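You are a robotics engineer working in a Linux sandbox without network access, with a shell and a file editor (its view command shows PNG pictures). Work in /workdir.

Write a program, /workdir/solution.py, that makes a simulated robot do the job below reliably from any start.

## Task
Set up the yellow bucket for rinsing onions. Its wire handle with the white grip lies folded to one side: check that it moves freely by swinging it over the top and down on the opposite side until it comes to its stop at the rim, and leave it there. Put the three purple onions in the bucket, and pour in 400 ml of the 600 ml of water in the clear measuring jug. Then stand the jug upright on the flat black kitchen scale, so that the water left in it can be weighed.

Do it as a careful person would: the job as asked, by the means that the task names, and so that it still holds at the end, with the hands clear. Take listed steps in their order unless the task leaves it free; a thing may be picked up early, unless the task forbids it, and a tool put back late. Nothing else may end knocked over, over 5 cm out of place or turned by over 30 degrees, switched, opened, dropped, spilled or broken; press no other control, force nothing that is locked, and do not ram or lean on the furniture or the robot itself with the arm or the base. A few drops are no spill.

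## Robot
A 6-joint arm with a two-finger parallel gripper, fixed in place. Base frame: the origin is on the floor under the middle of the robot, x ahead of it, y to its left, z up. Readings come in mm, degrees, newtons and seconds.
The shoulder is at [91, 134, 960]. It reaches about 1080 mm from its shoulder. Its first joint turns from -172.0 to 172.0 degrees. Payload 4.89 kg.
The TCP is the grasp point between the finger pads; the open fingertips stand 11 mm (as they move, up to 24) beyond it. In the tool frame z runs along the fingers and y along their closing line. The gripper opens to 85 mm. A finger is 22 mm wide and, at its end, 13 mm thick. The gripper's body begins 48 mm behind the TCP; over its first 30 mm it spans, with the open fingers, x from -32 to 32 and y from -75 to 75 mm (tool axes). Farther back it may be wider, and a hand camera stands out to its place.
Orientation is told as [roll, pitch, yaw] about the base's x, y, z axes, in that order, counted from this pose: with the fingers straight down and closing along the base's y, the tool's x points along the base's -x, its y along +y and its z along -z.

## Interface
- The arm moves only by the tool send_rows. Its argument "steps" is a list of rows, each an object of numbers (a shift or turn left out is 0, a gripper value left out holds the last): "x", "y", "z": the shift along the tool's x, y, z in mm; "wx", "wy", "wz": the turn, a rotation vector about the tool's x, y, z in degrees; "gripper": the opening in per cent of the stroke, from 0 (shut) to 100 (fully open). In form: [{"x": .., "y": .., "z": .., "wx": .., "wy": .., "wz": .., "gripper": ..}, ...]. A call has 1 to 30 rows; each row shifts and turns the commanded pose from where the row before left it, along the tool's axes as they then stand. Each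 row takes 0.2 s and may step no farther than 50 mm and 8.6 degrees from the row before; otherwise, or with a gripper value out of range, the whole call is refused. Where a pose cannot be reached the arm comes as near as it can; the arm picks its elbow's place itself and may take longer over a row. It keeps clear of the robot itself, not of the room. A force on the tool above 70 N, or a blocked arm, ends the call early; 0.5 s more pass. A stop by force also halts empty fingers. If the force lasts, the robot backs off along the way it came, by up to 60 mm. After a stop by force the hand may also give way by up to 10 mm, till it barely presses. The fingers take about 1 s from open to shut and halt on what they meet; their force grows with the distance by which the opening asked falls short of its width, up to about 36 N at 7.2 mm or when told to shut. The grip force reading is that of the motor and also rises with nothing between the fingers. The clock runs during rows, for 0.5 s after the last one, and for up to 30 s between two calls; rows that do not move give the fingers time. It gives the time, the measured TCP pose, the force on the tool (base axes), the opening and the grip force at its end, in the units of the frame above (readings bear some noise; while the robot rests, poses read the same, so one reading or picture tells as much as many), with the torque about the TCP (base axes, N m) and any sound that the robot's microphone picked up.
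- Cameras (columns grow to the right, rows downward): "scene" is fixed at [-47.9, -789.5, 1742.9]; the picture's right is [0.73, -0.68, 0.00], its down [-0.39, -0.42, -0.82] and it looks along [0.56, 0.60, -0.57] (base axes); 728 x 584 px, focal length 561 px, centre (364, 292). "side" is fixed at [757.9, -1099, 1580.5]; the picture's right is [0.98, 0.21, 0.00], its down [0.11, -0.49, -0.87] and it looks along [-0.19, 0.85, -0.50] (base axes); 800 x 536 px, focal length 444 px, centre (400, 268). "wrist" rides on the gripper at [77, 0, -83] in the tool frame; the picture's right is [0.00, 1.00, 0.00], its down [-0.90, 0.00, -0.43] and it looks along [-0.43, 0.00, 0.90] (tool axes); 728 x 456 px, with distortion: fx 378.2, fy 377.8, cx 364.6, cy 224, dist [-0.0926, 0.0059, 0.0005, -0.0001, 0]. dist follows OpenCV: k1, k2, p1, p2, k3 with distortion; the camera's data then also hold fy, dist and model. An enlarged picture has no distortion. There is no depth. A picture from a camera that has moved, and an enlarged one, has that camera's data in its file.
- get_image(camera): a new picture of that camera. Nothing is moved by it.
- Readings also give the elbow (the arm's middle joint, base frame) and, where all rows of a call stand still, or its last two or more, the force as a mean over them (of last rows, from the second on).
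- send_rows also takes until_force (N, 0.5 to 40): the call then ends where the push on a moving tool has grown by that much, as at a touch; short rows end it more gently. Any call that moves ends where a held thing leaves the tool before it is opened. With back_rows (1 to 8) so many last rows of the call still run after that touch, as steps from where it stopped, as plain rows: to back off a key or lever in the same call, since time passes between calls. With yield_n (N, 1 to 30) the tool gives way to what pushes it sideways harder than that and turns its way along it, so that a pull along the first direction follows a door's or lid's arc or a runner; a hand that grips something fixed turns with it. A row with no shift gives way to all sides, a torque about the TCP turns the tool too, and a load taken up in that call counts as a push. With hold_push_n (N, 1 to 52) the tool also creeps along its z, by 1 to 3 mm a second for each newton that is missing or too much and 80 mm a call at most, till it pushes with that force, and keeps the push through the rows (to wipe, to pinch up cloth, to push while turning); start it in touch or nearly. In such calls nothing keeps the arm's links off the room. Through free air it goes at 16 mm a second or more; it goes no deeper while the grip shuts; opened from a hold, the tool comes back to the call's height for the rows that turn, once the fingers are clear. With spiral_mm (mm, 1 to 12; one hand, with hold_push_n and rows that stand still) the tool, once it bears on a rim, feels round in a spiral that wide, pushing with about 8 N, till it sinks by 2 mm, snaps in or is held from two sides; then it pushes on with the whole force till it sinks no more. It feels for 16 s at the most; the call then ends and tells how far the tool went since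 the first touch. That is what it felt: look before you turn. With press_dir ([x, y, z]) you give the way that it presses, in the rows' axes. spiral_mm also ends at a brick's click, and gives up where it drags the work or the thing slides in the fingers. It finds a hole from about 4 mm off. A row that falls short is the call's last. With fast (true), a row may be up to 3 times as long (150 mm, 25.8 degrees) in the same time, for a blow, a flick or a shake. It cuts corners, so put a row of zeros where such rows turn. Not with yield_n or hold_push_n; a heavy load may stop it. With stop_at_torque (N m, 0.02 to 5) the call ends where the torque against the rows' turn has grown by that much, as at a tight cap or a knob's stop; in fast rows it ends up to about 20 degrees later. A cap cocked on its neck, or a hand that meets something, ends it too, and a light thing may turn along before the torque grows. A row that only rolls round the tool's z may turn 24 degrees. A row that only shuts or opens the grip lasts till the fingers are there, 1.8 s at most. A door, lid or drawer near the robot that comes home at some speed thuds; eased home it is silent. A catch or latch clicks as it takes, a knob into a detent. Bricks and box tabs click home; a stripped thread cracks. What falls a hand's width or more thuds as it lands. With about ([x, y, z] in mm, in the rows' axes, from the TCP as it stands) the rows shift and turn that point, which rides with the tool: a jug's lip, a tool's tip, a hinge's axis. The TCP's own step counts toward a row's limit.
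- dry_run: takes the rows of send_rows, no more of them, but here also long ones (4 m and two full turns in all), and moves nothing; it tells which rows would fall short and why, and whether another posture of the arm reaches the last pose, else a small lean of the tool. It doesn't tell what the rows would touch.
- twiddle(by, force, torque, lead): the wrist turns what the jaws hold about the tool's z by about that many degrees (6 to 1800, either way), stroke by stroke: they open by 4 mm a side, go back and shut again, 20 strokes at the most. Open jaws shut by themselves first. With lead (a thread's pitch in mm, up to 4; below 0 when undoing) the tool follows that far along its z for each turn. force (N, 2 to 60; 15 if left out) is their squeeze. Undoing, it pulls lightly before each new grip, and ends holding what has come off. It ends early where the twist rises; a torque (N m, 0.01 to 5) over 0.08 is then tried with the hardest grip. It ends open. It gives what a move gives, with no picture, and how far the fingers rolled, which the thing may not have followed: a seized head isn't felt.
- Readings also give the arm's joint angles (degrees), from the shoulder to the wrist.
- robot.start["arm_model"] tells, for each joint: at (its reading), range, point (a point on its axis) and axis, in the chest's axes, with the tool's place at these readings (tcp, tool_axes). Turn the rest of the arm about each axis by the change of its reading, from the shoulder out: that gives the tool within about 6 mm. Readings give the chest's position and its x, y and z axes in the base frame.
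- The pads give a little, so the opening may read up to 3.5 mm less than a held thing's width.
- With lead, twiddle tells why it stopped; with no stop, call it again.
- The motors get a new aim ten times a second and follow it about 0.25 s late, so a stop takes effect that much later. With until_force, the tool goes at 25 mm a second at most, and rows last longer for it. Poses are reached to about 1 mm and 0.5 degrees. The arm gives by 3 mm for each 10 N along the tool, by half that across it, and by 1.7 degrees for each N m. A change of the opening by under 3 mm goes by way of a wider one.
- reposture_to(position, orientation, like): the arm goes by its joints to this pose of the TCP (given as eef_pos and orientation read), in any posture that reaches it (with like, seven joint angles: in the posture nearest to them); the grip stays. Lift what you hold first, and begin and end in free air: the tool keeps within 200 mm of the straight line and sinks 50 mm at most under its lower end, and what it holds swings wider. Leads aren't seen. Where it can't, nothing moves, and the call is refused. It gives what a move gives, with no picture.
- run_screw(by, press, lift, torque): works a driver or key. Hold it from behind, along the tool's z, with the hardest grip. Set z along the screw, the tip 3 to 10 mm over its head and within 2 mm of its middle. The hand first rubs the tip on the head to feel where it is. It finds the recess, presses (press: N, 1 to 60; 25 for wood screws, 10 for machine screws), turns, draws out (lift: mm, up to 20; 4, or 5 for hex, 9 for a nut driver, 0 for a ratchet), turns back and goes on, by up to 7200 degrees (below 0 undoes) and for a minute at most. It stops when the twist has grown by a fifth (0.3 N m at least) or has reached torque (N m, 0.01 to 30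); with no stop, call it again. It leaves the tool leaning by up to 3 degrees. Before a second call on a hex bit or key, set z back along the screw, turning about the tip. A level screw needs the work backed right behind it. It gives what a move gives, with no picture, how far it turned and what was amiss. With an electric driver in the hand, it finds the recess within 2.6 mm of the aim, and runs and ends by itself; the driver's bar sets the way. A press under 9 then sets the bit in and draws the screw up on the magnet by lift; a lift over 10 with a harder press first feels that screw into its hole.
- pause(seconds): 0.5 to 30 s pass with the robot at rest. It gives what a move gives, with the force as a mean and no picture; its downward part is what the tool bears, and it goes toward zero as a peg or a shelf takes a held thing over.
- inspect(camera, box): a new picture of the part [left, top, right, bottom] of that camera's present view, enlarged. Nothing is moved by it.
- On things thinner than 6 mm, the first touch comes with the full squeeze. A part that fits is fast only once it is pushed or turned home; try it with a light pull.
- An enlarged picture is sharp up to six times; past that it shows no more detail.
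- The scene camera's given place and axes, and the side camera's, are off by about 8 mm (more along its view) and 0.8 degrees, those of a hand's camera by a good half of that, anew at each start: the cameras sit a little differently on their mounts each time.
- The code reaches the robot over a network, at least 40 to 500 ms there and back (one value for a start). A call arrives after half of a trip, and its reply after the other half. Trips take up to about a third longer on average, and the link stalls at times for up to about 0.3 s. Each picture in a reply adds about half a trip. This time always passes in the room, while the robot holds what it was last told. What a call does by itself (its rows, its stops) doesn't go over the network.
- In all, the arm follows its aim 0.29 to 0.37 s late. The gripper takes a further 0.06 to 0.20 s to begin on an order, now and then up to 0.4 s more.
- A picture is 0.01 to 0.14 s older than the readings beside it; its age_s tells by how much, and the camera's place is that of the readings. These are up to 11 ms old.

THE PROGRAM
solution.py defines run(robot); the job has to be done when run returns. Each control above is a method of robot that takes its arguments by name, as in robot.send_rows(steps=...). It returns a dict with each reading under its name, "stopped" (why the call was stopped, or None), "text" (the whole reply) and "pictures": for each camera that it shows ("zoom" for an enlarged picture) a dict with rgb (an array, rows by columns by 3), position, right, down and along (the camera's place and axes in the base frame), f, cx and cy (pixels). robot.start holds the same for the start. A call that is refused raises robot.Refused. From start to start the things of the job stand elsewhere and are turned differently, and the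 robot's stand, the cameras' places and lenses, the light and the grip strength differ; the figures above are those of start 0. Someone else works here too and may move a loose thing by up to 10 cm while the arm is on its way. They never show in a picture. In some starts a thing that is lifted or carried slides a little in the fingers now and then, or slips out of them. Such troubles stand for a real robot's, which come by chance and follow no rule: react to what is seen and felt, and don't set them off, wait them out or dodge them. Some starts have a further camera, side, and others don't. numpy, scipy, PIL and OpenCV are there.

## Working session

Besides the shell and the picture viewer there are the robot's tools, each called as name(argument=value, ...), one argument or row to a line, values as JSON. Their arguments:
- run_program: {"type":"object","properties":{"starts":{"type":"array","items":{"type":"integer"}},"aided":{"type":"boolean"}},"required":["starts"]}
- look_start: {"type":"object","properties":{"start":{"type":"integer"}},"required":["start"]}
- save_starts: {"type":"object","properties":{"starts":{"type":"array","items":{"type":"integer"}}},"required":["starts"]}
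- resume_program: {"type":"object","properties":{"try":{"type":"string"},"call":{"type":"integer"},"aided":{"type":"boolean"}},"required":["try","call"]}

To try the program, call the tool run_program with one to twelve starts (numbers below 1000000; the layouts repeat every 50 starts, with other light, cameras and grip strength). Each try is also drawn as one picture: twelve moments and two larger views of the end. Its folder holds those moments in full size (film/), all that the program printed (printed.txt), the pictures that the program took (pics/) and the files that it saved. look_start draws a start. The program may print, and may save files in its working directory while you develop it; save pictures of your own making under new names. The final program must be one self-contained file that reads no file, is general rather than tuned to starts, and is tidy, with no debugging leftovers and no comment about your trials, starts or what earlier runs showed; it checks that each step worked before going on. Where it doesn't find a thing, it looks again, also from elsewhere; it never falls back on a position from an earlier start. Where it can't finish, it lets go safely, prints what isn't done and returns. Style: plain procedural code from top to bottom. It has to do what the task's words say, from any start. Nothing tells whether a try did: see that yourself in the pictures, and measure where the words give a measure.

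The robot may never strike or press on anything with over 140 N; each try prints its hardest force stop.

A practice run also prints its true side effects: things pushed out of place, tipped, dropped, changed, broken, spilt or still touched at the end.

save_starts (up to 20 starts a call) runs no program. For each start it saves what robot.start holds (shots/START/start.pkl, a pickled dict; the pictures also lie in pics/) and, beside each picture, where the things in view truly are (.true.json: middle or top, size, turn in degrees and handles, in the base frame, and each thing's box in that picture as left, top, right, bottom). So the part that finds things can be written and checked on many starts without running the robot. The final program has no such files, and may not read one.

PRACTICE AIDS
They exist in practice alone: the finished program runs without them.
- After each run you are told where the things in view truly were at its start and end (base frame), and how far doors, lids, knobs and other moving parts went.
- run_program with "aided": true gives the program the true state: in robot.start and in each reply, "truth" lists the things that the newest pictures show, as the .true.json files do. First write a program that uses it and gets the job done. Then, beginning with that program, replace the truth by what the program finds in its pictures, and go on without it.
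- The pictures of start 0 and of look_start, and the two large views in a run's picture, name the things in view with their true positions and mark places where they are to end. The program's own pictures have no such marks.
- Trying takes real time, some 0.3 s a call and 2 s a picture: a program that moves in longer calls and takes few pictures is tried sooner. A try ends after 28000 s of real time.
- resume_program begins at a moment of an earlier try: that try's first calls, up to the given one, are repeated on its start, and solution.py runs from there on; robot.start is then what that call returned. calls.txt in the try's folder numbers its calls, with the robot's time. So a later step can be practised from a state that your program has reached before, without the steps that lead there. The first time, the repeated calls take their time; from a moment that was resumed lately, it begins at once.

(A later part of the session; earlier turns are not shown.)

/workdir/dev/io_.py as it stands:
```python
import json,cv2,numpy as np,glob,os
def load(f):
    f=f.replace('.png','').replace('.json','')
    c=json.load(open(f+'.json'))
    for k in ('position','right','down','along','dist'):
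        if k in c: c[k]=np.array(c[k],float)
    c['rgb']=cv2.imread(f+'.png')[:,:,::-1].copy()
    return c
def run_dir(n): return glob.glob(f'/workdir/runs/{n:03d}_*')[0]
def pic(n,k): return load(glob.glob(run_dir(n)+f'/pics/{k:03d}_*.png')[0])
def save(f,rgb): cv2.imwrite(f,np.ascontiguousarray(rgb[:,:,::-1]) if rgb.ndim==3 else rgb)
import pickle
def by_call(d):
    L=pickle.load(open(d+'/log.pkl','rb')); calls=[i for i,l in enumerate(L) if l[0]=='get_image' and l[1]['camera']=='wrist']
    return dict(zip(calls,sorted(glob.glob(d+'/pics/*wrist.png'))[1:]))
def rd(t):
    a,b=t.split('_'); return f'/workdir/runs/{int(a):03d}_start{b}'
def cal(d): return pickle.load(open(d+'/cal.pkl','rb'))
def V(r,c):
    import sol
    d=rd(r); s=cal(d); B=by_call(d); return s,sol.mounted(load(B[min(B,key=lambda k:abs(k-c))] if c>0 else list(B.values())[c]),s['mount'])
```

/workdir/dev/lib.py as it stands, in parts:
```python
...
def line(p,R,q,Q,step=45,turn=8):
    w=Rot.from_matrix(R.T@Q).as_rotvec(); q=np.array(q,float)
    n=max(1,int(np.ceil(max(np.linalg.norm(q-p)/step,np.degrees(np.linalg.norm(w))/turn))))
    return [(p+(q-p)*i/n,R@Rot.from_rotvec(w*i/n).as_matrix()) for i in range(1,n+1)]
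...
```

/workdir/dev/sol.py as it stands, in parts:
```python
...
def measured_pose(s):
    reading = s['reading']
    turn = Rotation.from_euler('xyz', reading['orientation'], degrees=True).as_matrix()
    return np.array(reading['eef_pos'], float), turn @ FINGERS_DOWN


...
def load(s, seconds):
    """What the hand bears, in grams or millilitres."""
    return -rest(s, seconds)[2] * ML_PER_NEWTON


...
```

View /workdir/m.png

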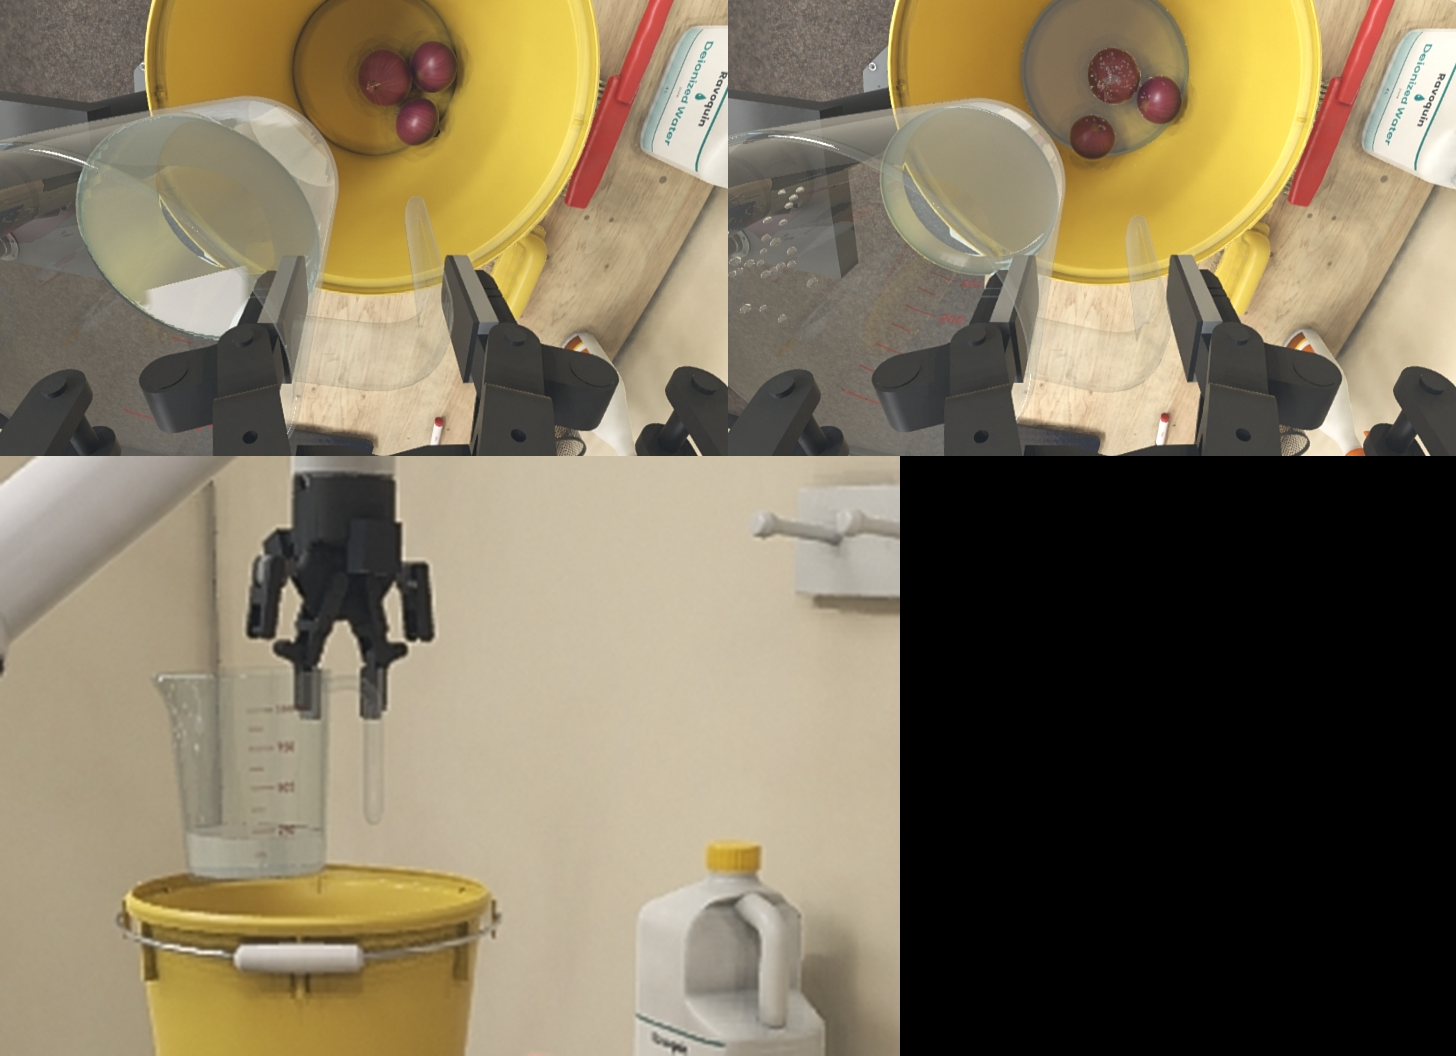

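```bash
cd /workdir && cat dev/v.py; cat > dev/slide2.py <<'E'
import pickle,glob,sys,numpy as np
sys.path.insert(0,'/workdir/dev'); import sol
for d in sorted(glob.glob('/workdir/runs/0[345]*')):
    if d.split('/')[-1]<'038': continue
    try: L=pickle.load(open(d+'/log.pkl','rb'))
    except Exception: continue
    out=[];z0=None;prev=False;lev=[]
    for k,(n,kw,r) in enumerate(L):
        g=r.get('gripper_width')
        if g is None: continue
        p,R=sol.measured_pose({'reading':r})
        hold=44<g<51 and r.get('gripper_force',0)>15
        if hold and not prev and n=='send_rows' and len(kw['steps'])==1 and 1000<p[2]<1035 and k>95: z0=p[2]; g0=g; out.append(f'[{k} g{g}')
        if z0 is not None and hold:
            if n=='pause' and R[2,2]<-0.95 and r['mean force'][2]<-2.5 and kw['seconds']>=1 :
                F=np.array(r['mean force']);T=np.array(r['wrist_torque'])
                l=R.T@np.array([T[1]/-F[2],T[0]/F[2],0])*1000
                out.append(f'{k}:g{g} lx{l[0]:.0f}')
            if n=='send_rows' and r['stopped'] and 'force on the tool changed' in r['stopped']:
                out.append(f'{k}:LOW g{L[k-1][2].get("gripper_width")} dz{p[2]-z0:.0f}]')
        prev=hold
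    if out: print(d.split('/')[-1],' '.join(out))
E
python3 dev/slide2.py
```

```text
import sys; sys.path.insert(0,'/workdir/dev'); sys.path.insert(0,'/workdir')
import os
if os.path.exists("/workdir/m.png"): os.remove("/workdir/m.png")
import io_,mont
fs=[]
for a in sys.argv[3:]:
    r,cs=a.split(':'); B=io_.by_call(io_.rd(r)); fs+=[B[min(B,key=lambda k:abs(k-int(c)))] if int(c)>0 else list(B.values())[int(c)] for c in cs.split(',')]
mont.mont(fs,'/workdir/m.png',int(sys.argv[1]),int(sys.argv[2]))
038_start300 [117 g49.3 119:g49.3 lx-3 129:g48.5 lx0 170:LOW g48.2 dz32]
038_start301 [120 g48.9 122:g48.9 lx-1 128:g48.7 lx2 169:LOW g49.2 dz21]
038_start303 [112 g48.7 114:g48.7 lx-3 121:g48.7 lx2 154:LOW g48.7 dz18]
038_start304 [112 g48.7 114:g48.7 lx1 121:g49.1 lx3 162:LOW g48.1 dz30]
038_start306 [112 g49.2 114:g49.2 lx1 120:g49.2 lx5 153:LOW g49.3 dz19]
038_start307 [111 g48.7 113:g48.7 lx-0 [133 g48.5 135:g48.5 lx-3 142:g48.5 lx3 183:LOW g47.2 dz32]
038_start308 [131 g49.2 133:g49.2 lx1 139:g49.2 lx3 172:LOW g49.2 dz18]
038_start309 [118 g49.3 120:g49.3 lx-1 127:g49.3 lx-2 168:LOW g49.3 dz19]
038_start310 [147 g48.8 149:g48.8 lx-2 156:g48.8 lx3 197:LOW g48.1 dz22]
038_start311 [118 g48.6 120:g49.4 lx1 127:g49.4 lx5 168:LOW g49.4 dz20]
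038_start320 [138 g48.9 140:g48.9 lx3 147:g48.9 lx3 180:LOW g48.9 dz19]
038_start321 [120 g48.6 122:g48.6 lx1 129:g48.6 lx-5 162:LOW g48.6 dz27]
040_start323 [118 g49.0 120:g49.0 lx2 127:g49.0 lx3 160:LOW g49.0 dz20]
040_start324 [119 g48.8 121:g48.8 lx3 127:g48.8 lx0 160:LOW g48.8 dz19]
040_start325 [112 g48.8 114:g48.8 lx-6 120:g49.3 lx1 161:LOW g48.8 dz19]
040_start328 [120 g48.9 122:g48.9 lx-2 [143 g48.9 145:g48.9 lx0 152:g48.7 lx-1 193:LOW g48.0 dz42]
040_start329 [112 g48.9 114:g48.9 lx4 121:g48.9 lx1 162:LOW g47.3 dz30]
040_start330 [119 g49.0 121:g49.0 lx3 128:g49.0 lx4 169:LOW g49.2 dz19]
040_start333 [118 g48.8 120:g48.8 lx-1 127:g48.8 lx-2 160:LOW g48.8 dz18]
040_start337 [112 g49.0 114:g49.0 lx1 124:g49.0 lx1 157:LOW g48.1 dz30]
040_start348 [121 g49.2 123:g49.2 lx5 129:g49.2 lx-4 162:LOW g49.2 dz18]
040_start358 [112 g48.7 114:g48.7 lx-3 120:g48.7 lx5 161:LOW g48.7 dz19]
040_start371 [113 g49.1 115:g49.1 lx-0 122:g49.1 lx1 163:LOW g49.1 dz18]
041_start334 [114 g48.8 116:g48.8 lx3 123:g48.8 lx-0 156:LOW g47.4 dz32]
041_start335 [115 g49.0 117:g49.0 lx-3 123:g49.0 lx-1 156:LOW g49.0 dz20]
041_start339 [114 g49.0 116:g49.0 lx-6 122:g49.1 lx-1 155:LOW g49.1 dz18]
041_start340 [114 g48.8 116:g49.1 lx-1 123:g49.1 lx-1 164:LOW g48.8 dz26]
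041_start342 [115 g48.9 117:g48.9 lx2 124:g48.8 lx2 165:LOW g47.5 dz32]
041_start343 [115 g48.7 117:g48.7 lx5 124:g49.1 lx-0 157:LOW g49.1 dz19]
041_start345 [116 g48.9 118:g49.0 lx-2 125:g49.0 lx1 158:LOW g49.2 dz19]
041_start347 [115 g48.7 117:g48.7 lx-0 128:g48.3 lx-1 161:LOW g47.0 dz34]
041_start349 [120 g48.9 122:g48.9 lx-2 129:g48.9 lx-1 162:LOW g48.9 dz20]
041_start368 [114 g48.9 116:g48.9 lx-4 122:g48.9 lx-2 163:LOW g48.2 dz22]
041_start382 [122 g48.9 124:g48.9 lx0 131:g48.9 lx1 172:LOW g48.9 dz20]
041_start398 [116 g48.8 118:g48.8 lx-2 127:g48.8 lx-1 160:LOW g48.8 dz20]
043_start10 [185 g48.8 187:g48.8 lx-2 197:g48.8 lx-3 239:LOW g48.8 dz23]
043_start19 [184 g48.9 186:g48.9 lx-4 196:g48.1 lx-2
043_start3 [186 g48.8 188:g48.8 lx2 198:g48.8 lx-0 240:LOW g47.1 dz33]
043_start32 [185 g48.8 187:g48.8 lx-3 197:g48.8 lx0 247:LOW g48.8 dz19]
043_start44 [207 g48.8 209:g48.8 lx-6 218:g48.8 lx-2 283:LOW g48.8 dz19]
044_start10 [115 g48.4 117:g47.8 lx-2 120:LOW g48.6 dz6] [124 g48.6 126:g48.6 lx1 136:g48.6 lx-4 169:LOW g48.6 dz19]
044_start19 [124 g48.9 126:g48.5 lx-1 136:g48.5 lx4 169:LOW g47.8 dz39]
044_start27 [116 g48.5 118:g48.5 lx-0 121:LOW g48.5 dz3] [125 g49.2 127:g49.1 lx-2 137:g49.1 lx0 170:LOW g49.3 dz19]
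044_start3 [115 g48.4 117:g48.4 lx-4 124:g48.4 lx4
044_start36 [115 g48.3 117:g48.3 lx-2 124:g48.3 lx-2 162:LOW g48.0 dz1] [166 g49.3 168:g49.3 lx8 174:LOW g49.3 dz18]
044_start44 [117 g48.0 119:g48.0 lx-1 125:g48.0 lx-3 163:LOW g48.0 dz1] [167 g48.7 169:g48.7 lx-8 175:LOW g48.7 dz18]
046_start444 [180 g48.9 182:g48.9 lx2 188:g48.9 lx-4 237:LOW g48.9 dz19]
052_start437 [124 g49.2 126:g49.2 lx2 139:g49.2 lx3 180:LOW g49.2 dz20]
052_start455 [114 g48.6 116:g49.0 lx-0 123:g49.0 lx-2 156:LOW g48.6 dz28]
052_start458 [114 g48.8 116:g48.8 lx-0 129:g48.8 lx-1 162:LOW g48.8 dz20]
052_start462 [133 g49.3 135:g49.1 lx1 142:g49.0 lx5 175:LOW g49.0 dz20]
052_start467 [114 g48.7 116:g48.7 lx3 122:g48.7 lx-0 155:LOW g48.4 dz30]
052_start474 [124 g48.7 126:g48.7 lx-3 133:g49.2 lx2 174:LOW g49.2 dz20]
052_start486 [114 g48.8 116:g48.8 lx-0 127:g48.4 lx-3 176:LOW g47.5 dz31]
052_start487 [140 g48.6 142:g48.6 lx0 152:g48.6 lx-1 185:LOW g48.6 dz19]
052_start492 [114 g48.9 116:g48.9 lx-7 123:g48.9 lx-2 156:LOW g48.9 dz18]
052_start494 [115 g49.2 117:g48.9 lx2 123:g48.9 lx-0 156:LOW g48.9 dz19]
052_start497 [125 g48.7 127:g48.7 lx4 133:g48.7 lx2 174:LOW g47.8 dz30]
052_start499 [124 g48.7 126:g48.7 lx-2 133:g49.3 lx-1 166:LOW g49.3 dz18]
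054_start523 [113 g49.0 115:g49.0 lx-0 [136 g49.1 138:g49.1 lx3 147:LOW g47.6 dz15] [151 g48.9 153:g48.9 lx-1 161:g47.9 lx-2 192:LOW g46.7 dz8] [196 g47.5 198:g47.5 lx-2 204:LOW g47.5 dz18]
```

```bash
cd /workdir && cat > dev/held.py <<'E'
import sys; sys.path.insert(0,'/workdir/dev'); sys.path.insert(0,'/workdir')
import io_,pickle,numpy as np,cv2
from PIL import Image, ImageDraw
tiles=[]
for a in sys.argv[1:]:
    r,cs=a.split(':'); B=io_.by_call(io_.rd(r)); L=pickle.load(open(f'/workdir/runs/{r}/log.pkl','rb'))
    for c in cs.split(','):
        k=min(B,key=lambda k:abs(k-int(c)))
        im=Image.open(B[k]).convert('RGB').crop((164,130,564,456)).resize((600,489),Image.LANCZOS)
        d=ImageDraw.Draw(im); d.text((5,5),f"{r} {k} gap {L[k-1][2].get('gripper_width')}",fill=(255,0,0))
        for y in range(0,489,60): d.line([(0,y),(12,y)],fill=(255,0,0))
        tiles.append(im)
W=Image.new('RGB',(1800,489*((len(tiles)+2)//3)))
for i,t in enumerate(tiles): W.paste(t,((i%3)*600,(i//3)*489))
W.save('/workdir/m.png')
E
python3 dev/held.py 054_start523:143,159,202 052_start492:121,153 041_start347:158 040_start328:190 040_start329:159 038_start307:180
```

```text
Traceback (most recent call last):
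  File "/workdir/dev/held.py", line 6, in <module>
    r,cs=a.split(':'); B=io_.by_call(io_.rd(r)); L=pickle.load(open(f'/workdir/runs/{r}/log.pkl','rb'))
                         ~~~~~~~~~~~^^^^^^^^^^^
  File "/workdir/dev/io_.py", line 14, in by_call
    L=pickle.load(open(d+'/log.pkl','rb')); calls=[i for i,l in enumerate(L) if l[0]=='get_image' and l[1]['camera']=='wrist']
                  ~~~~^^^^^^^^^^^^^^^^^^^
FileNotFoundError: [Errno 2] No such file or directory: '/workdir/runs/054_startstart523/log.pkl'
```

View /workdir/m.png

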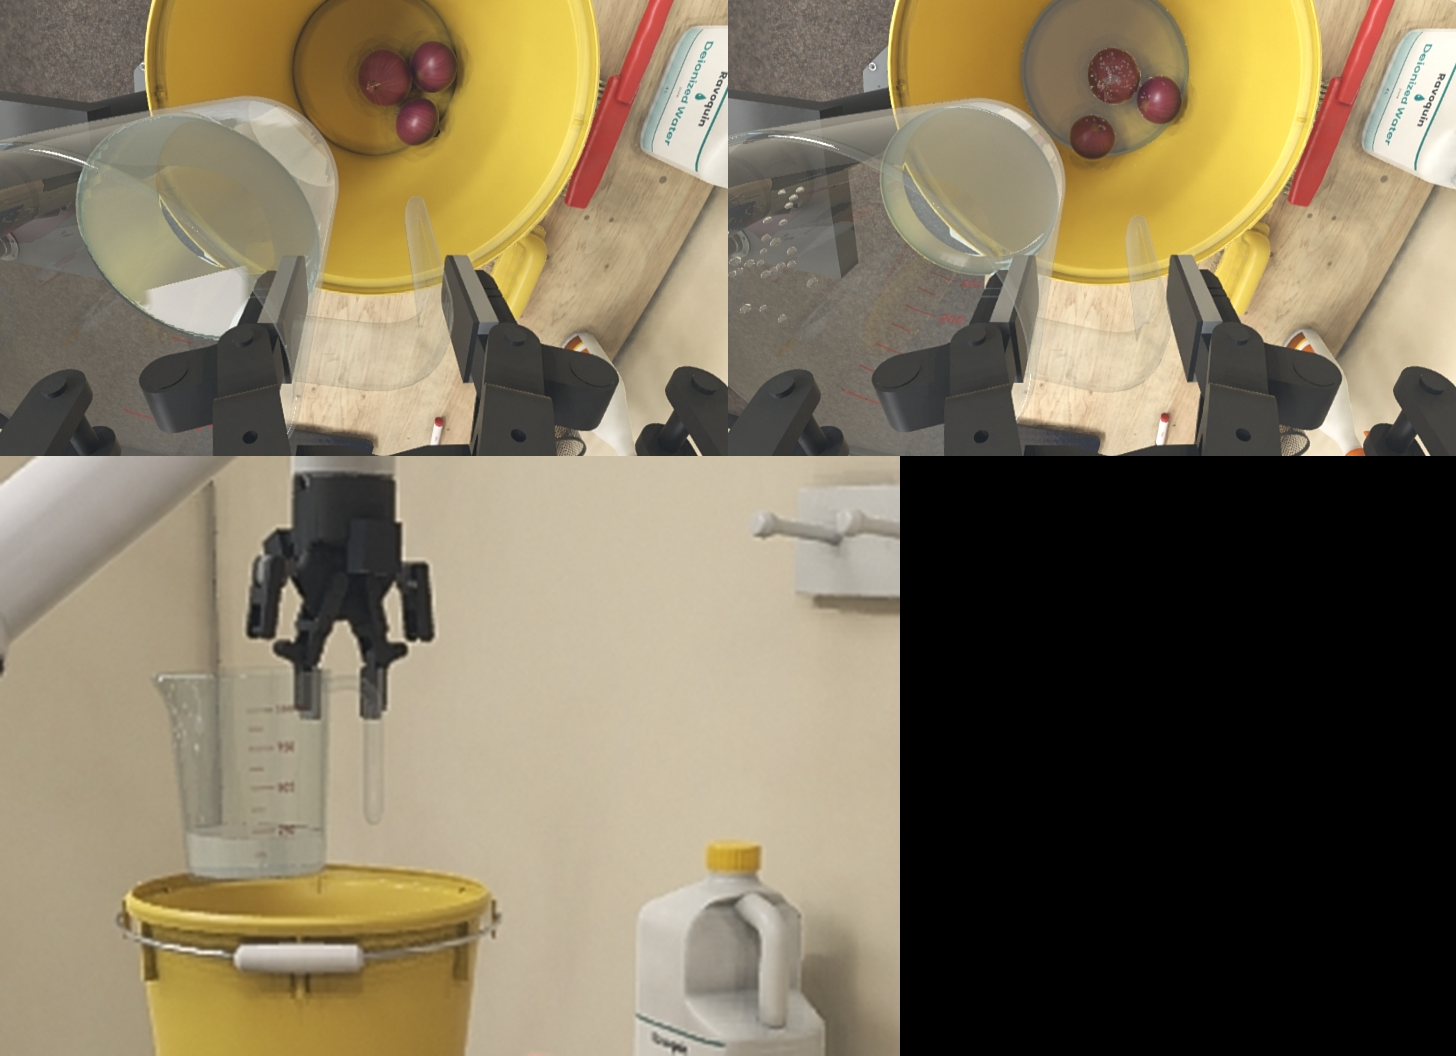

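```bash
cd /workdir && sed -i "s#L=pickle.load(open(f'/workdir/runs/{r}/log.pkl','rb'))#L=pickle.load(open(io_.rd(r)+'/log.pkl','rb'))#" dev/held.py && python3 dev/held.py 054_523:143,159,202 052_492:121,153 041_347:158 040_328:190 040_329:159 038_307:180
```

```text
(no output)
```

View /workdir/m.png

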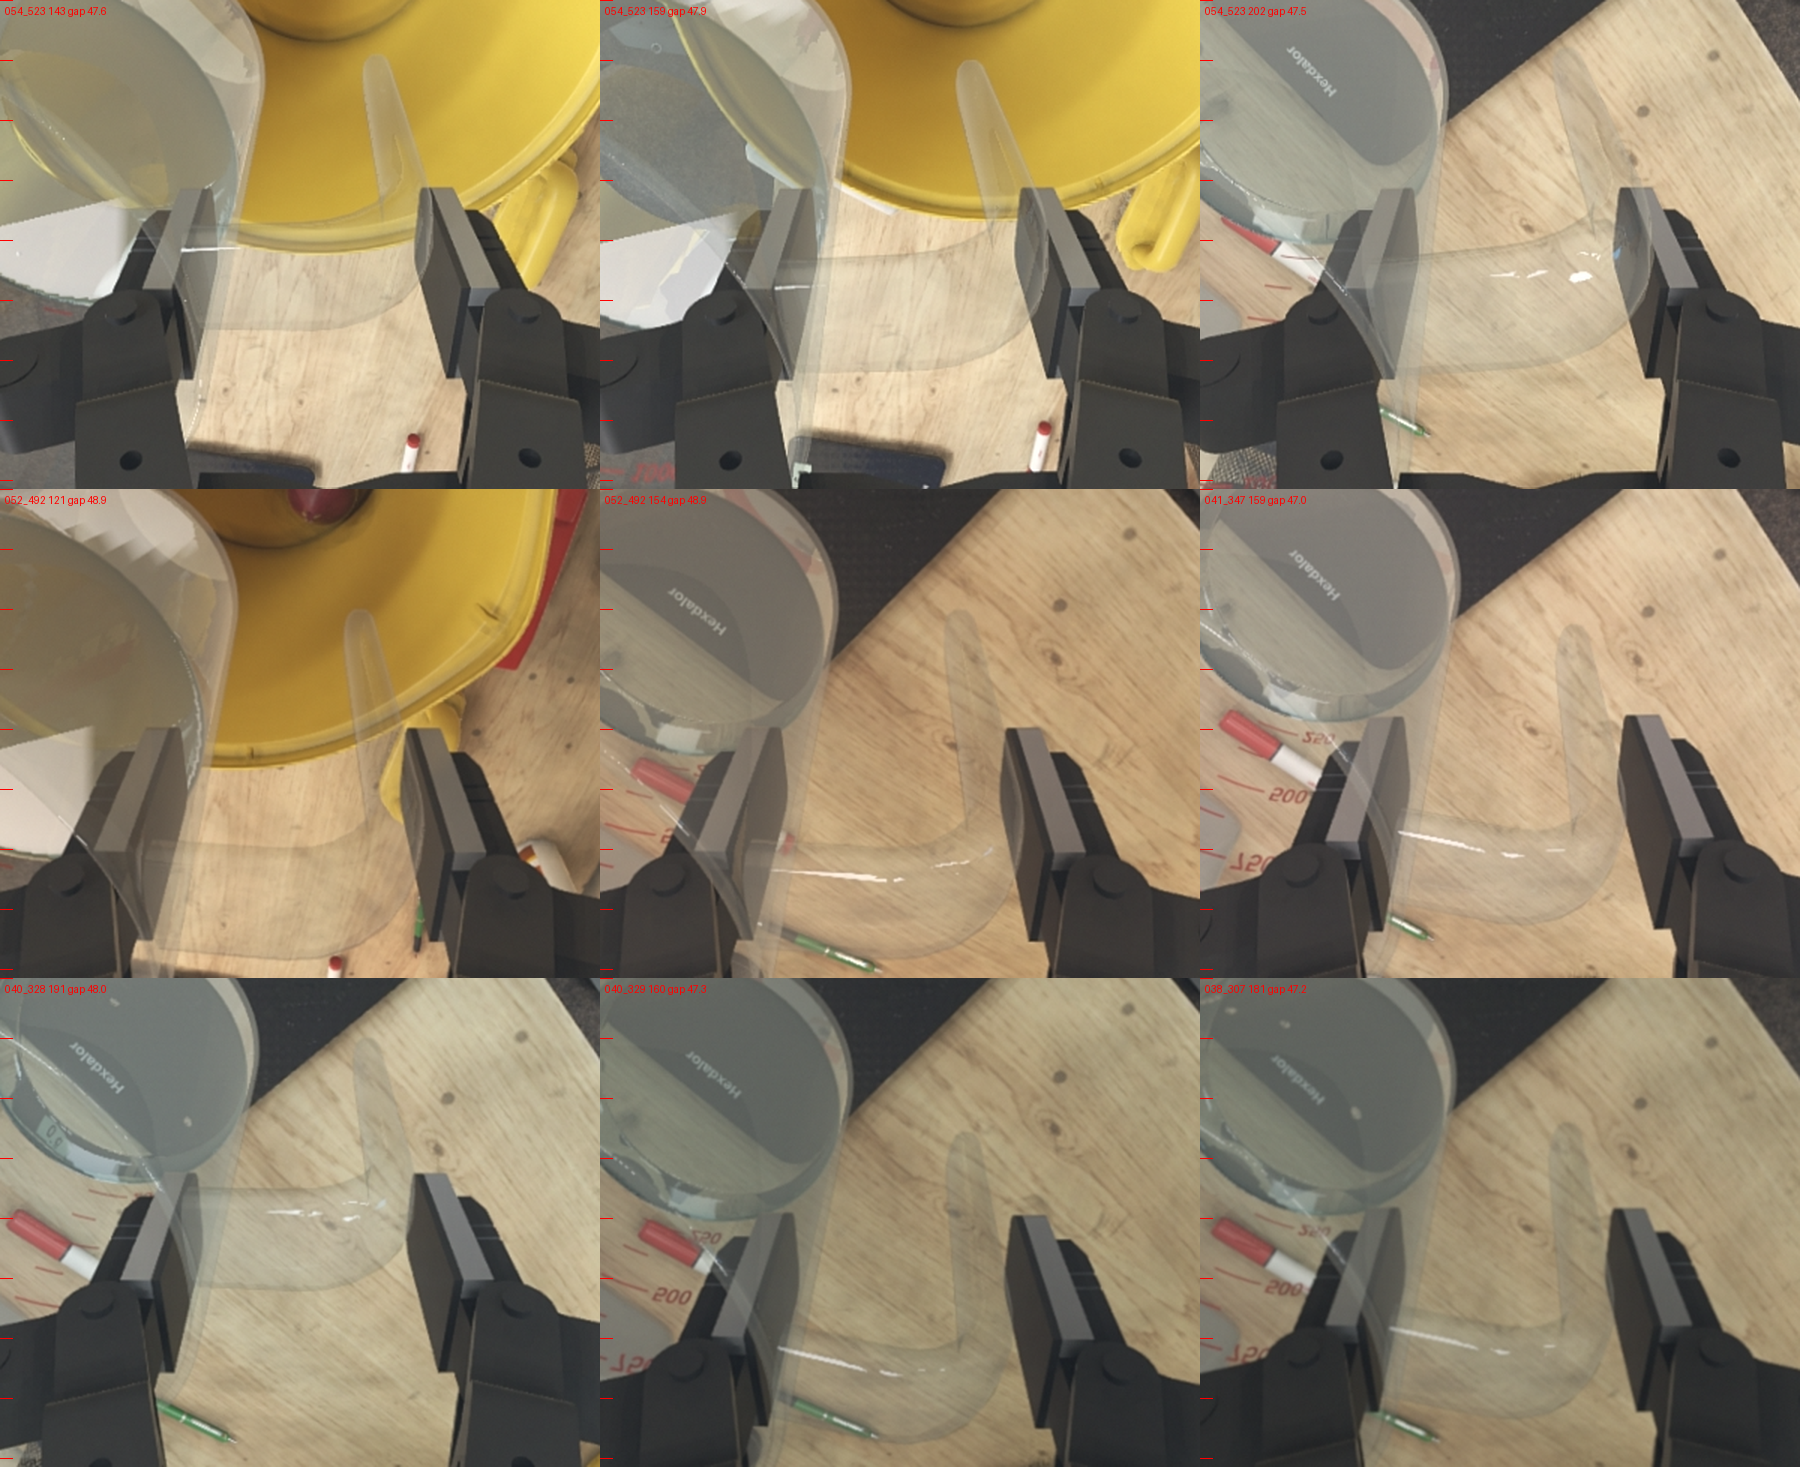

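```bash
cd /workdir && grep -n "held\|HOLD_\|JUG_" src/3*.py src/4*.py src/5*.py src/6*.py | cut -c1-190; cat dev/replay.py; sed -n '/^def see_jug(/,/^def see_scale/p' src/40_things.py | head -150
```

```text
src/30_camera.py:82:    """A view from the resting hand, with the part marked that a held thing hides."""
src/30_camera.py:85:    if s['held'] is not None:
src/30_camera.py:86:        view['hidden'] = hidden_by(view, measured_pose(s), s['held'])
src/40_things.py:185:    ring, water = floor + JUG_RING_HEIGHT * UP, floor + JUG_WATER_HEIGHT * UP
src/40_things.py:192:    marks = (on_rings(ring_lines, JUG_RING, 1.6, step), on_rings(water_lines, JUG_WATER - 1.5, 1.6, step),
src/40_things.py:193:             on_rings(grey, JUG_WATER - 3, 4, step) - on_rings(grey, JUG_WATER + 4, 4, step))
src/40_things.py:194:    scores = np.cbrt(np.prod(np.maximum(marks, 0), axis=0)) / np.sqrt(np.maximum(on_rings(seen, JUG_WATER, 4, step), 0.3))
src/40_things.py:205:    line = foot + np.arange(66, 99, 2)[:, None, None] * outs + (JUG_HEIGHT - 14) * UP
src/40_things.py:279:    points = level_grid(s['pan'], (90, 90), step, s['pan'][2] + JUG_REST_HEIGHT)
src/40_things.py:281:    scores = on_rings(blue, JUG_REST - 4, 5, step) - on_rings(blue, JUG_REST + 5, 5, step)
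src/40_things.py:305:    filled &= (away(s['bucket']['foot']) > BUCKET_RIM + 50) & (away(s['jug']['foot']) > JUG_BAR + 15)
src/45_find.py:142:        go_to_view(s, jug['foot'] + JUG_WATER_HEIGHT * UP, bearing(jug['foot'] - BASE) + turn, slant, 320)
src/60_steps.py:49:        s['held'] = np.array([[0, 0, 3, ONION_RADIUS + 3]])
src/60_steps.py:74:    """Carry the held onion down into the bucket and let it go. False if it slipped on the way."""
src/60_steps.py:84:                s['held'] = None
src/60_steps.py:109:            s['held'] = None
"""state(run, fn, nth) : replays a logged run and gives (s, args) at the nth call of a function"""
import sys; sys.path.insert(0,'/workdir/dev')
import pickle,importlib.util,io_,numpy as np,copy
class Halt(Exception): pass
class Fake:
    class Refused(Exception): pass
    def __init__(self,d):
        self.L=pickle.load(open(d+'/log.pkl','rb')); self.B=io_.by_call(d); self.k=0; self.start=self.L[0][2]
    def __getattr__(self,name):
        def call(**kw):
            self.k+=1; n,_,r=self.L[self.k]
            assert n==name,(self.k,n,name)
            if n=='get_image': r=dict(r,pictures={'wrist':io_.load(self.B[self.k])})
            return r
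        return call
def state(run,fn,nth=1):
    d=io_.rd(run); src=open(d+'/solution.py').read().split('\nimport pickle, traceback')[0]
    g={}; exec(src,g); f=g[fn]; n=[0]; out=[]
    def w(s,*a,**k):
        n[0]+=1
        if n[0]==nth: out.append((s,a)); raise Halt
        return f(s,*a,**k)
    g[fn]=w
    try: g['run'](Fake(d))
    except Halt: pass
    s,a=out[0]; s=dict(s); s['robot']=None
    return s,a
def see_jug(s, views, middle=BENCH_MIDDLE, half=BENCH_HALF, least=0.034, step=1.5):
    """The foot of the full jug, or None.

    It is known by the dark ring in its bottom, and by the dark edge and the greyness of its water.
    """
    floor = level_grid(middle, half, step, s['bench'])
    ring, water = floor + JUG_RING_HEIGHT * UP, floor + JUG_WATER_HEIGHT * UP
    ring_lines, water_lines = (sum(dark_lines(view, points, step) for view in views) for points in (ring, water))
    grey, seen = 0, 0
    for view in views:
        shown = in_sight(view, water)
        grey += shown * np.clip(-sum(tints(sample(view['rgb'], project(view, water)), s['wood'])), -0.05, 0.25)
        seen += shown
    marks = (on_rings(ring_lines, JUG_RING, 1.6, step), on_rings(water_lines, JUG_WATER - 1.5, 1.6, step),
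             on_rings(grey, JUG_WATER - 3, 4, step) - on_rings(grey, JUG_WATER + 4, 4, step))
    scores = np.cbrt(np.prod(np.maximum(marks, 0), axis=0)) / np.sqrt(np.maximum(on_rings(seen, JUG_WATER, 4, step), 0.3))
    return floor[np.unravel_index(scores.argmax(), scores.shape)] if scores.max() > least else None


def handle_scores(s, view, foot):
    """For each whole bearing, how much the view looks as if the jug's handle stuck out there.

    The clear plastic shows as a bar that is greyer than wood, and lighter than dark things.
    """
    rgb = cv2.GaussianBlur(view['rgb'].astype(np.float32), (0, 0), 1.5)
    outs, tangents = (np.array([heading(angle + turn) for angle in range(360)]) for turn in (0, 90))
    line = foot + np.arange(66, 99, 2)[:, None, None] * outs + (JUG_HEIGHT - 14) * UP
    strips = np.array([sample(rgb, project(view, line + aside * tangents)) for aside in (-16, -6, 0, 6, 16)])
    shown = in_sight(view, line - 16 * tangents) & in_sight(view, line + 16 * tangents)
    greyness, lightness = -sum(tints(strips, s['wood'])), np.log(strips[..., 1] + 4)
    dark = np.all(strips[[0, 4], ..., 1] < 0.55 * s['wood'][1], axis=0)
    marks = np.where(dark, lightness / 2.5, greyness)
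    contrast = np.minimum(marks[1:3].mean(axis=0) - marks[0], marks[2:4].mean(axis=0) - marks[4])
    return np.mean(shown * np.clip(contrast, -0.02, 0.06), axis=0)


def best_bearing(scores):
    """The bearing at which the scores peak, or None if no peak stands out."""
    aside = wrapped(np.arange(360) - scores.argmax())
    if scores.max() < max(0.015, 2 * scores[np.abs(aside) > 20].max()):
        return None
    weights = np.maximum(scores - scores.max() / 2, 0) * (np.abs(aside) < 12)
    return float(wrapped(scores.argmax() + np.average(aside, weights=weights)))


# ---------------------------------------------------------------- seeing the scale

def oblong_kernel(half, angle, step):
    offsets = np.arange(-np.ceil(160 / step), np.ceil(160 / step) + 1) * step
    x, y = np.meshgrid(offsets, offsets)
    along, across = (np.abs(x * way[0] + y * way[1]) for way in (heading(angle), heading(angle + 90)))
    return np.clip(np.minimum(half[0] - along, half[1] - across) / step + 0.5, 0, 1).astype(np.float32)


def wood_and_darkest(s, views, points):
    """At which points some view shows wood, and how dark against wood the darkest view shows them."""
    wood, darkest = np.zeros(points.shape[:2], np.float32), np.full(points.shape[:2], np.inf)
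    for view in views:
        rgb, shown = sample(cv2.blur(view['rgb'], (3, 3)), project(view, points)), in_sight(view, points)
        wood = np.maximum(wood, shown & (sum(tints(rgb, s['wood'])) > -0.08) & (rgb[..., 0] > 0.5 * s['wood'][0]))
        darkest = np.where(shown, np.minimum(darkest, rgb.max(axis=2) / s['wood'].max()), darkest)
    return wood, darkest


def see_scale(s, views, step=4.0):
```

```bash
cd /workdir && cat src/30_camera.py; sed -n '/^def jug_in_place/,/^def [a-ik-z]/p;/^def find_jug/,/^def [a-eg-z]/p' src/45_find.py
```

```text
# ---------------------------------------------------------------- the hand's camera

def mounted(picture, mount):
    """A picture with its camera's pose corrected by the mount's shift and turn."""
    axes = np.stack([picture['right'], picture['down'], picture['along']], 1)
    return {'raw': picture, 'rgb': picture['rgb'], 'hidden': np.zeros(picture['rgb'].shape[:2], bool),
            'place': picture['position'] + axes @ mount[:3],
            'axes': axes @ Rotation.from_rotvec(np.radians(mount[3:6])).as_matrix(),
            'focal': np.array([picture['f'], picture.get('fy', picture['f'])]),
            'centre': np.array([picture['cx'], picture['cy']]) - 0.5,
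            'dist': picture.get('dist', np.zeros(5))}


def distorted(view, xy):
    k1, k2, p1, p2, k3 = view['dist']
    x, y = xy[:, 0], xy[:, 1]
    r2 = x * x + y * y
    scale = 1 + r2 * (k1 + r2 * (k2 + r2 * k3))
    return np.stack([x * scale + 2 * p1 * x * y + p2 * (r2 + 2 * x * x),
                     y * scale + 2 * p2 * x * y + p1 * (r2 + 2 * y * y)], 1)


def project(view, points):
    """The pixels of points; those behind the camera or far to its side land off the picture."""
    local = (np.reshape(points, (-1, 3)) - view['place']) @ view['axes']
    xy = local[:, :2] / np.maximum(local[:, 2:], 1e-3)
    beside = np.hypot(xy[:, 0], xy[:, 1]) > 1.5
    xy[beside] = 0
    pixels = view['centre'] + view['focal'] * distorted(view, xy)
    pixels[beside] = -1000
    return pixels.reshape(np.shape(points)[:-1] + (2,))


def in_picture(view, pixels):
    """Which pixels are clear of the picture's edges and of what the hand holds."""
    inside = np.all((pixels > 2) & (pixels < np.array(view['rgb'].shape[1::-1]) - 3), axis=-1)
    columns, rows = np.moveaxis(pixels * inside[..., None], -1, 0).astype(int)
    return inside & ~view['hidden'][rows, columns]


def in_sight(view, points):
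    """Which points the picture shows, clear of the fingers too."""
    pixels = project(view, points)
    x, y = np.moveaxis((pixels - view['centre']) / view['focal'], -1, 0)
    return in_picture(view, pixels) & ((y < 0.16) | (np.abs(x) < 0.3))


def rays(view, pixels):
    seen = (np.reshape(pixels, (-1, 2)) - view['centre']) / view['focal']
    xy = seen.copy()
    for _ in range(10):
        xy += seen - distorted(view, xy)
    directions = np.column_stack([xy, np.ones(len(xy))]) @ view['axes'].T
    return directions / np.linalg.norm(directions, axis=1, keepdims=True)


def on_level(view, pixels, height):
    """Where the rays of pixels meet the level plane at a height."""
    directions = rays(view, pixels)
    return view['place'] + directions * (height - view['place'][2]) / np.minimum(directions[:, 2:], -1e-3)


def sample(image, pixels, outside=0.0):
    """The image's values at pixels, given as an array of rows by columns by 2."""
    maps = np.asarray(pixels, np.float32)
    return cv2.remap(image, maps[..., 0], maps[..., 1], cv2.INTER_LINEAR, borderValue=(outside,) * 4)


def hidden_by(view, pose, balls):
    """The mask of the pixels that balls, given in the tool frame, may cover."""
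    rows, columns = view['hidden'].shape
    pixels = np.dstack(np.meshgrid(np.arange(2, columns, 4), np.arange(2, rows, 4)))
    middles = pose[0] + balls[:, :3] @ pose[1].T - view['place']
    misses = np.linalg.norm(np.cross(rays(view, pixels)[:, None], middles), axis=2) - balls[:, 3]
    coarse = (misses.min(axis=1) < 8).reshape(pixels.shape[:2])
    return cv2.resize(coarse.astype(np.uint8), (columns, rows)) > 0


def look(s):
    """A view from the resting hand, with the part marked that a held thing hides."""
    rest(s, 0.5)
    view = mounted(s['robot'].get_image(camera='wrist')['pictures']['wrist'], s['mount'])
    if s['held'] is not None:
        view['hidden'] = hidden_by(view, measured_pose(s), s['held'])
    return view


def viewpoint(target, facing, slant, distance):
    """The pose whose camera sees a target, clear of the fingers, on a line `slant` from plumb."""
    axes = hand_axes(facing, slant - 16.0)
    sight = about_z(facing) @ about_y(-slant) @ -UP
    return target - distance * sight - axes @ CAMERA_PLACE, axes


def go_to_view(s, target, facing, slant, distance, leeway=45):
    """Go to the free viewpoint that is most like the one asked for. False if there is none."""
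    changes = itertools.product(range(-leeway, leeway + 1, 15), (0, -10, 10, 20, 30), (1, 0.88, 1.15, 0.76))
    for turn, more, scale in sorted(changes, key=lambda c: 20 * abs(c[0]) / leeway + abs(c[1]) + 80 * abs(c[2] - 1)):
        pose = viewpoint(target, facing + turn, slant + more, distance * scale)
        q = inverse(*pose)
        if q is not None and clearance(s, q) > 35:
            return travel(s, *pose)
    return False


def hand_facing(s):
    return bearing(-measured_pose(s)[1][:, 0])
def find_jug(s):
    """Measure the jug afresh, and the bearing of its handle from at least three views that agree; or False."""
    rise(s)
    jug, scores = s['jug'], []
    jug['facing'] = None
    for turn, slant in 2 * ((150, 0), (90, 15), (0, 10), (-90, 15), (-150, 0)):
        go_to_view(s, jug['foot'] + JUG_WATER_HEIGHT * UP, bearing(jug['foot'] - BASE) + turn, slant, 320)
        view = look(s)
        foot = see_jug(s, [view])
        if foot is None:
            foot, view = see_jug(s, look_round(s, ROUNDS[len(scores) % 2])), None
        if foot is None:
            continue
        if flat_distance(foot, jug['foot']) > 6:
            scores = []
        jug['foot'] = foot
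        if view is not None:
            scores.append(handle_scores(s, view, foot))
        if len(scores) >= 3:
            jug['facing'] = best_bearing(np.mean(scores, axis=0))
            if jug['facing'] is not None:
                return True
    return False


def jug_in_place(s):
def jug_in_place(s):
    """Look from where the hand is whether the jug still stands where it was measured."""
    foot = see_jug(s, [look(s)], s['jug']['foot'], (100, 100), least=0.008)
    return foot is not None and flat_distance(foot, s['jug']['foot']) < 5
```

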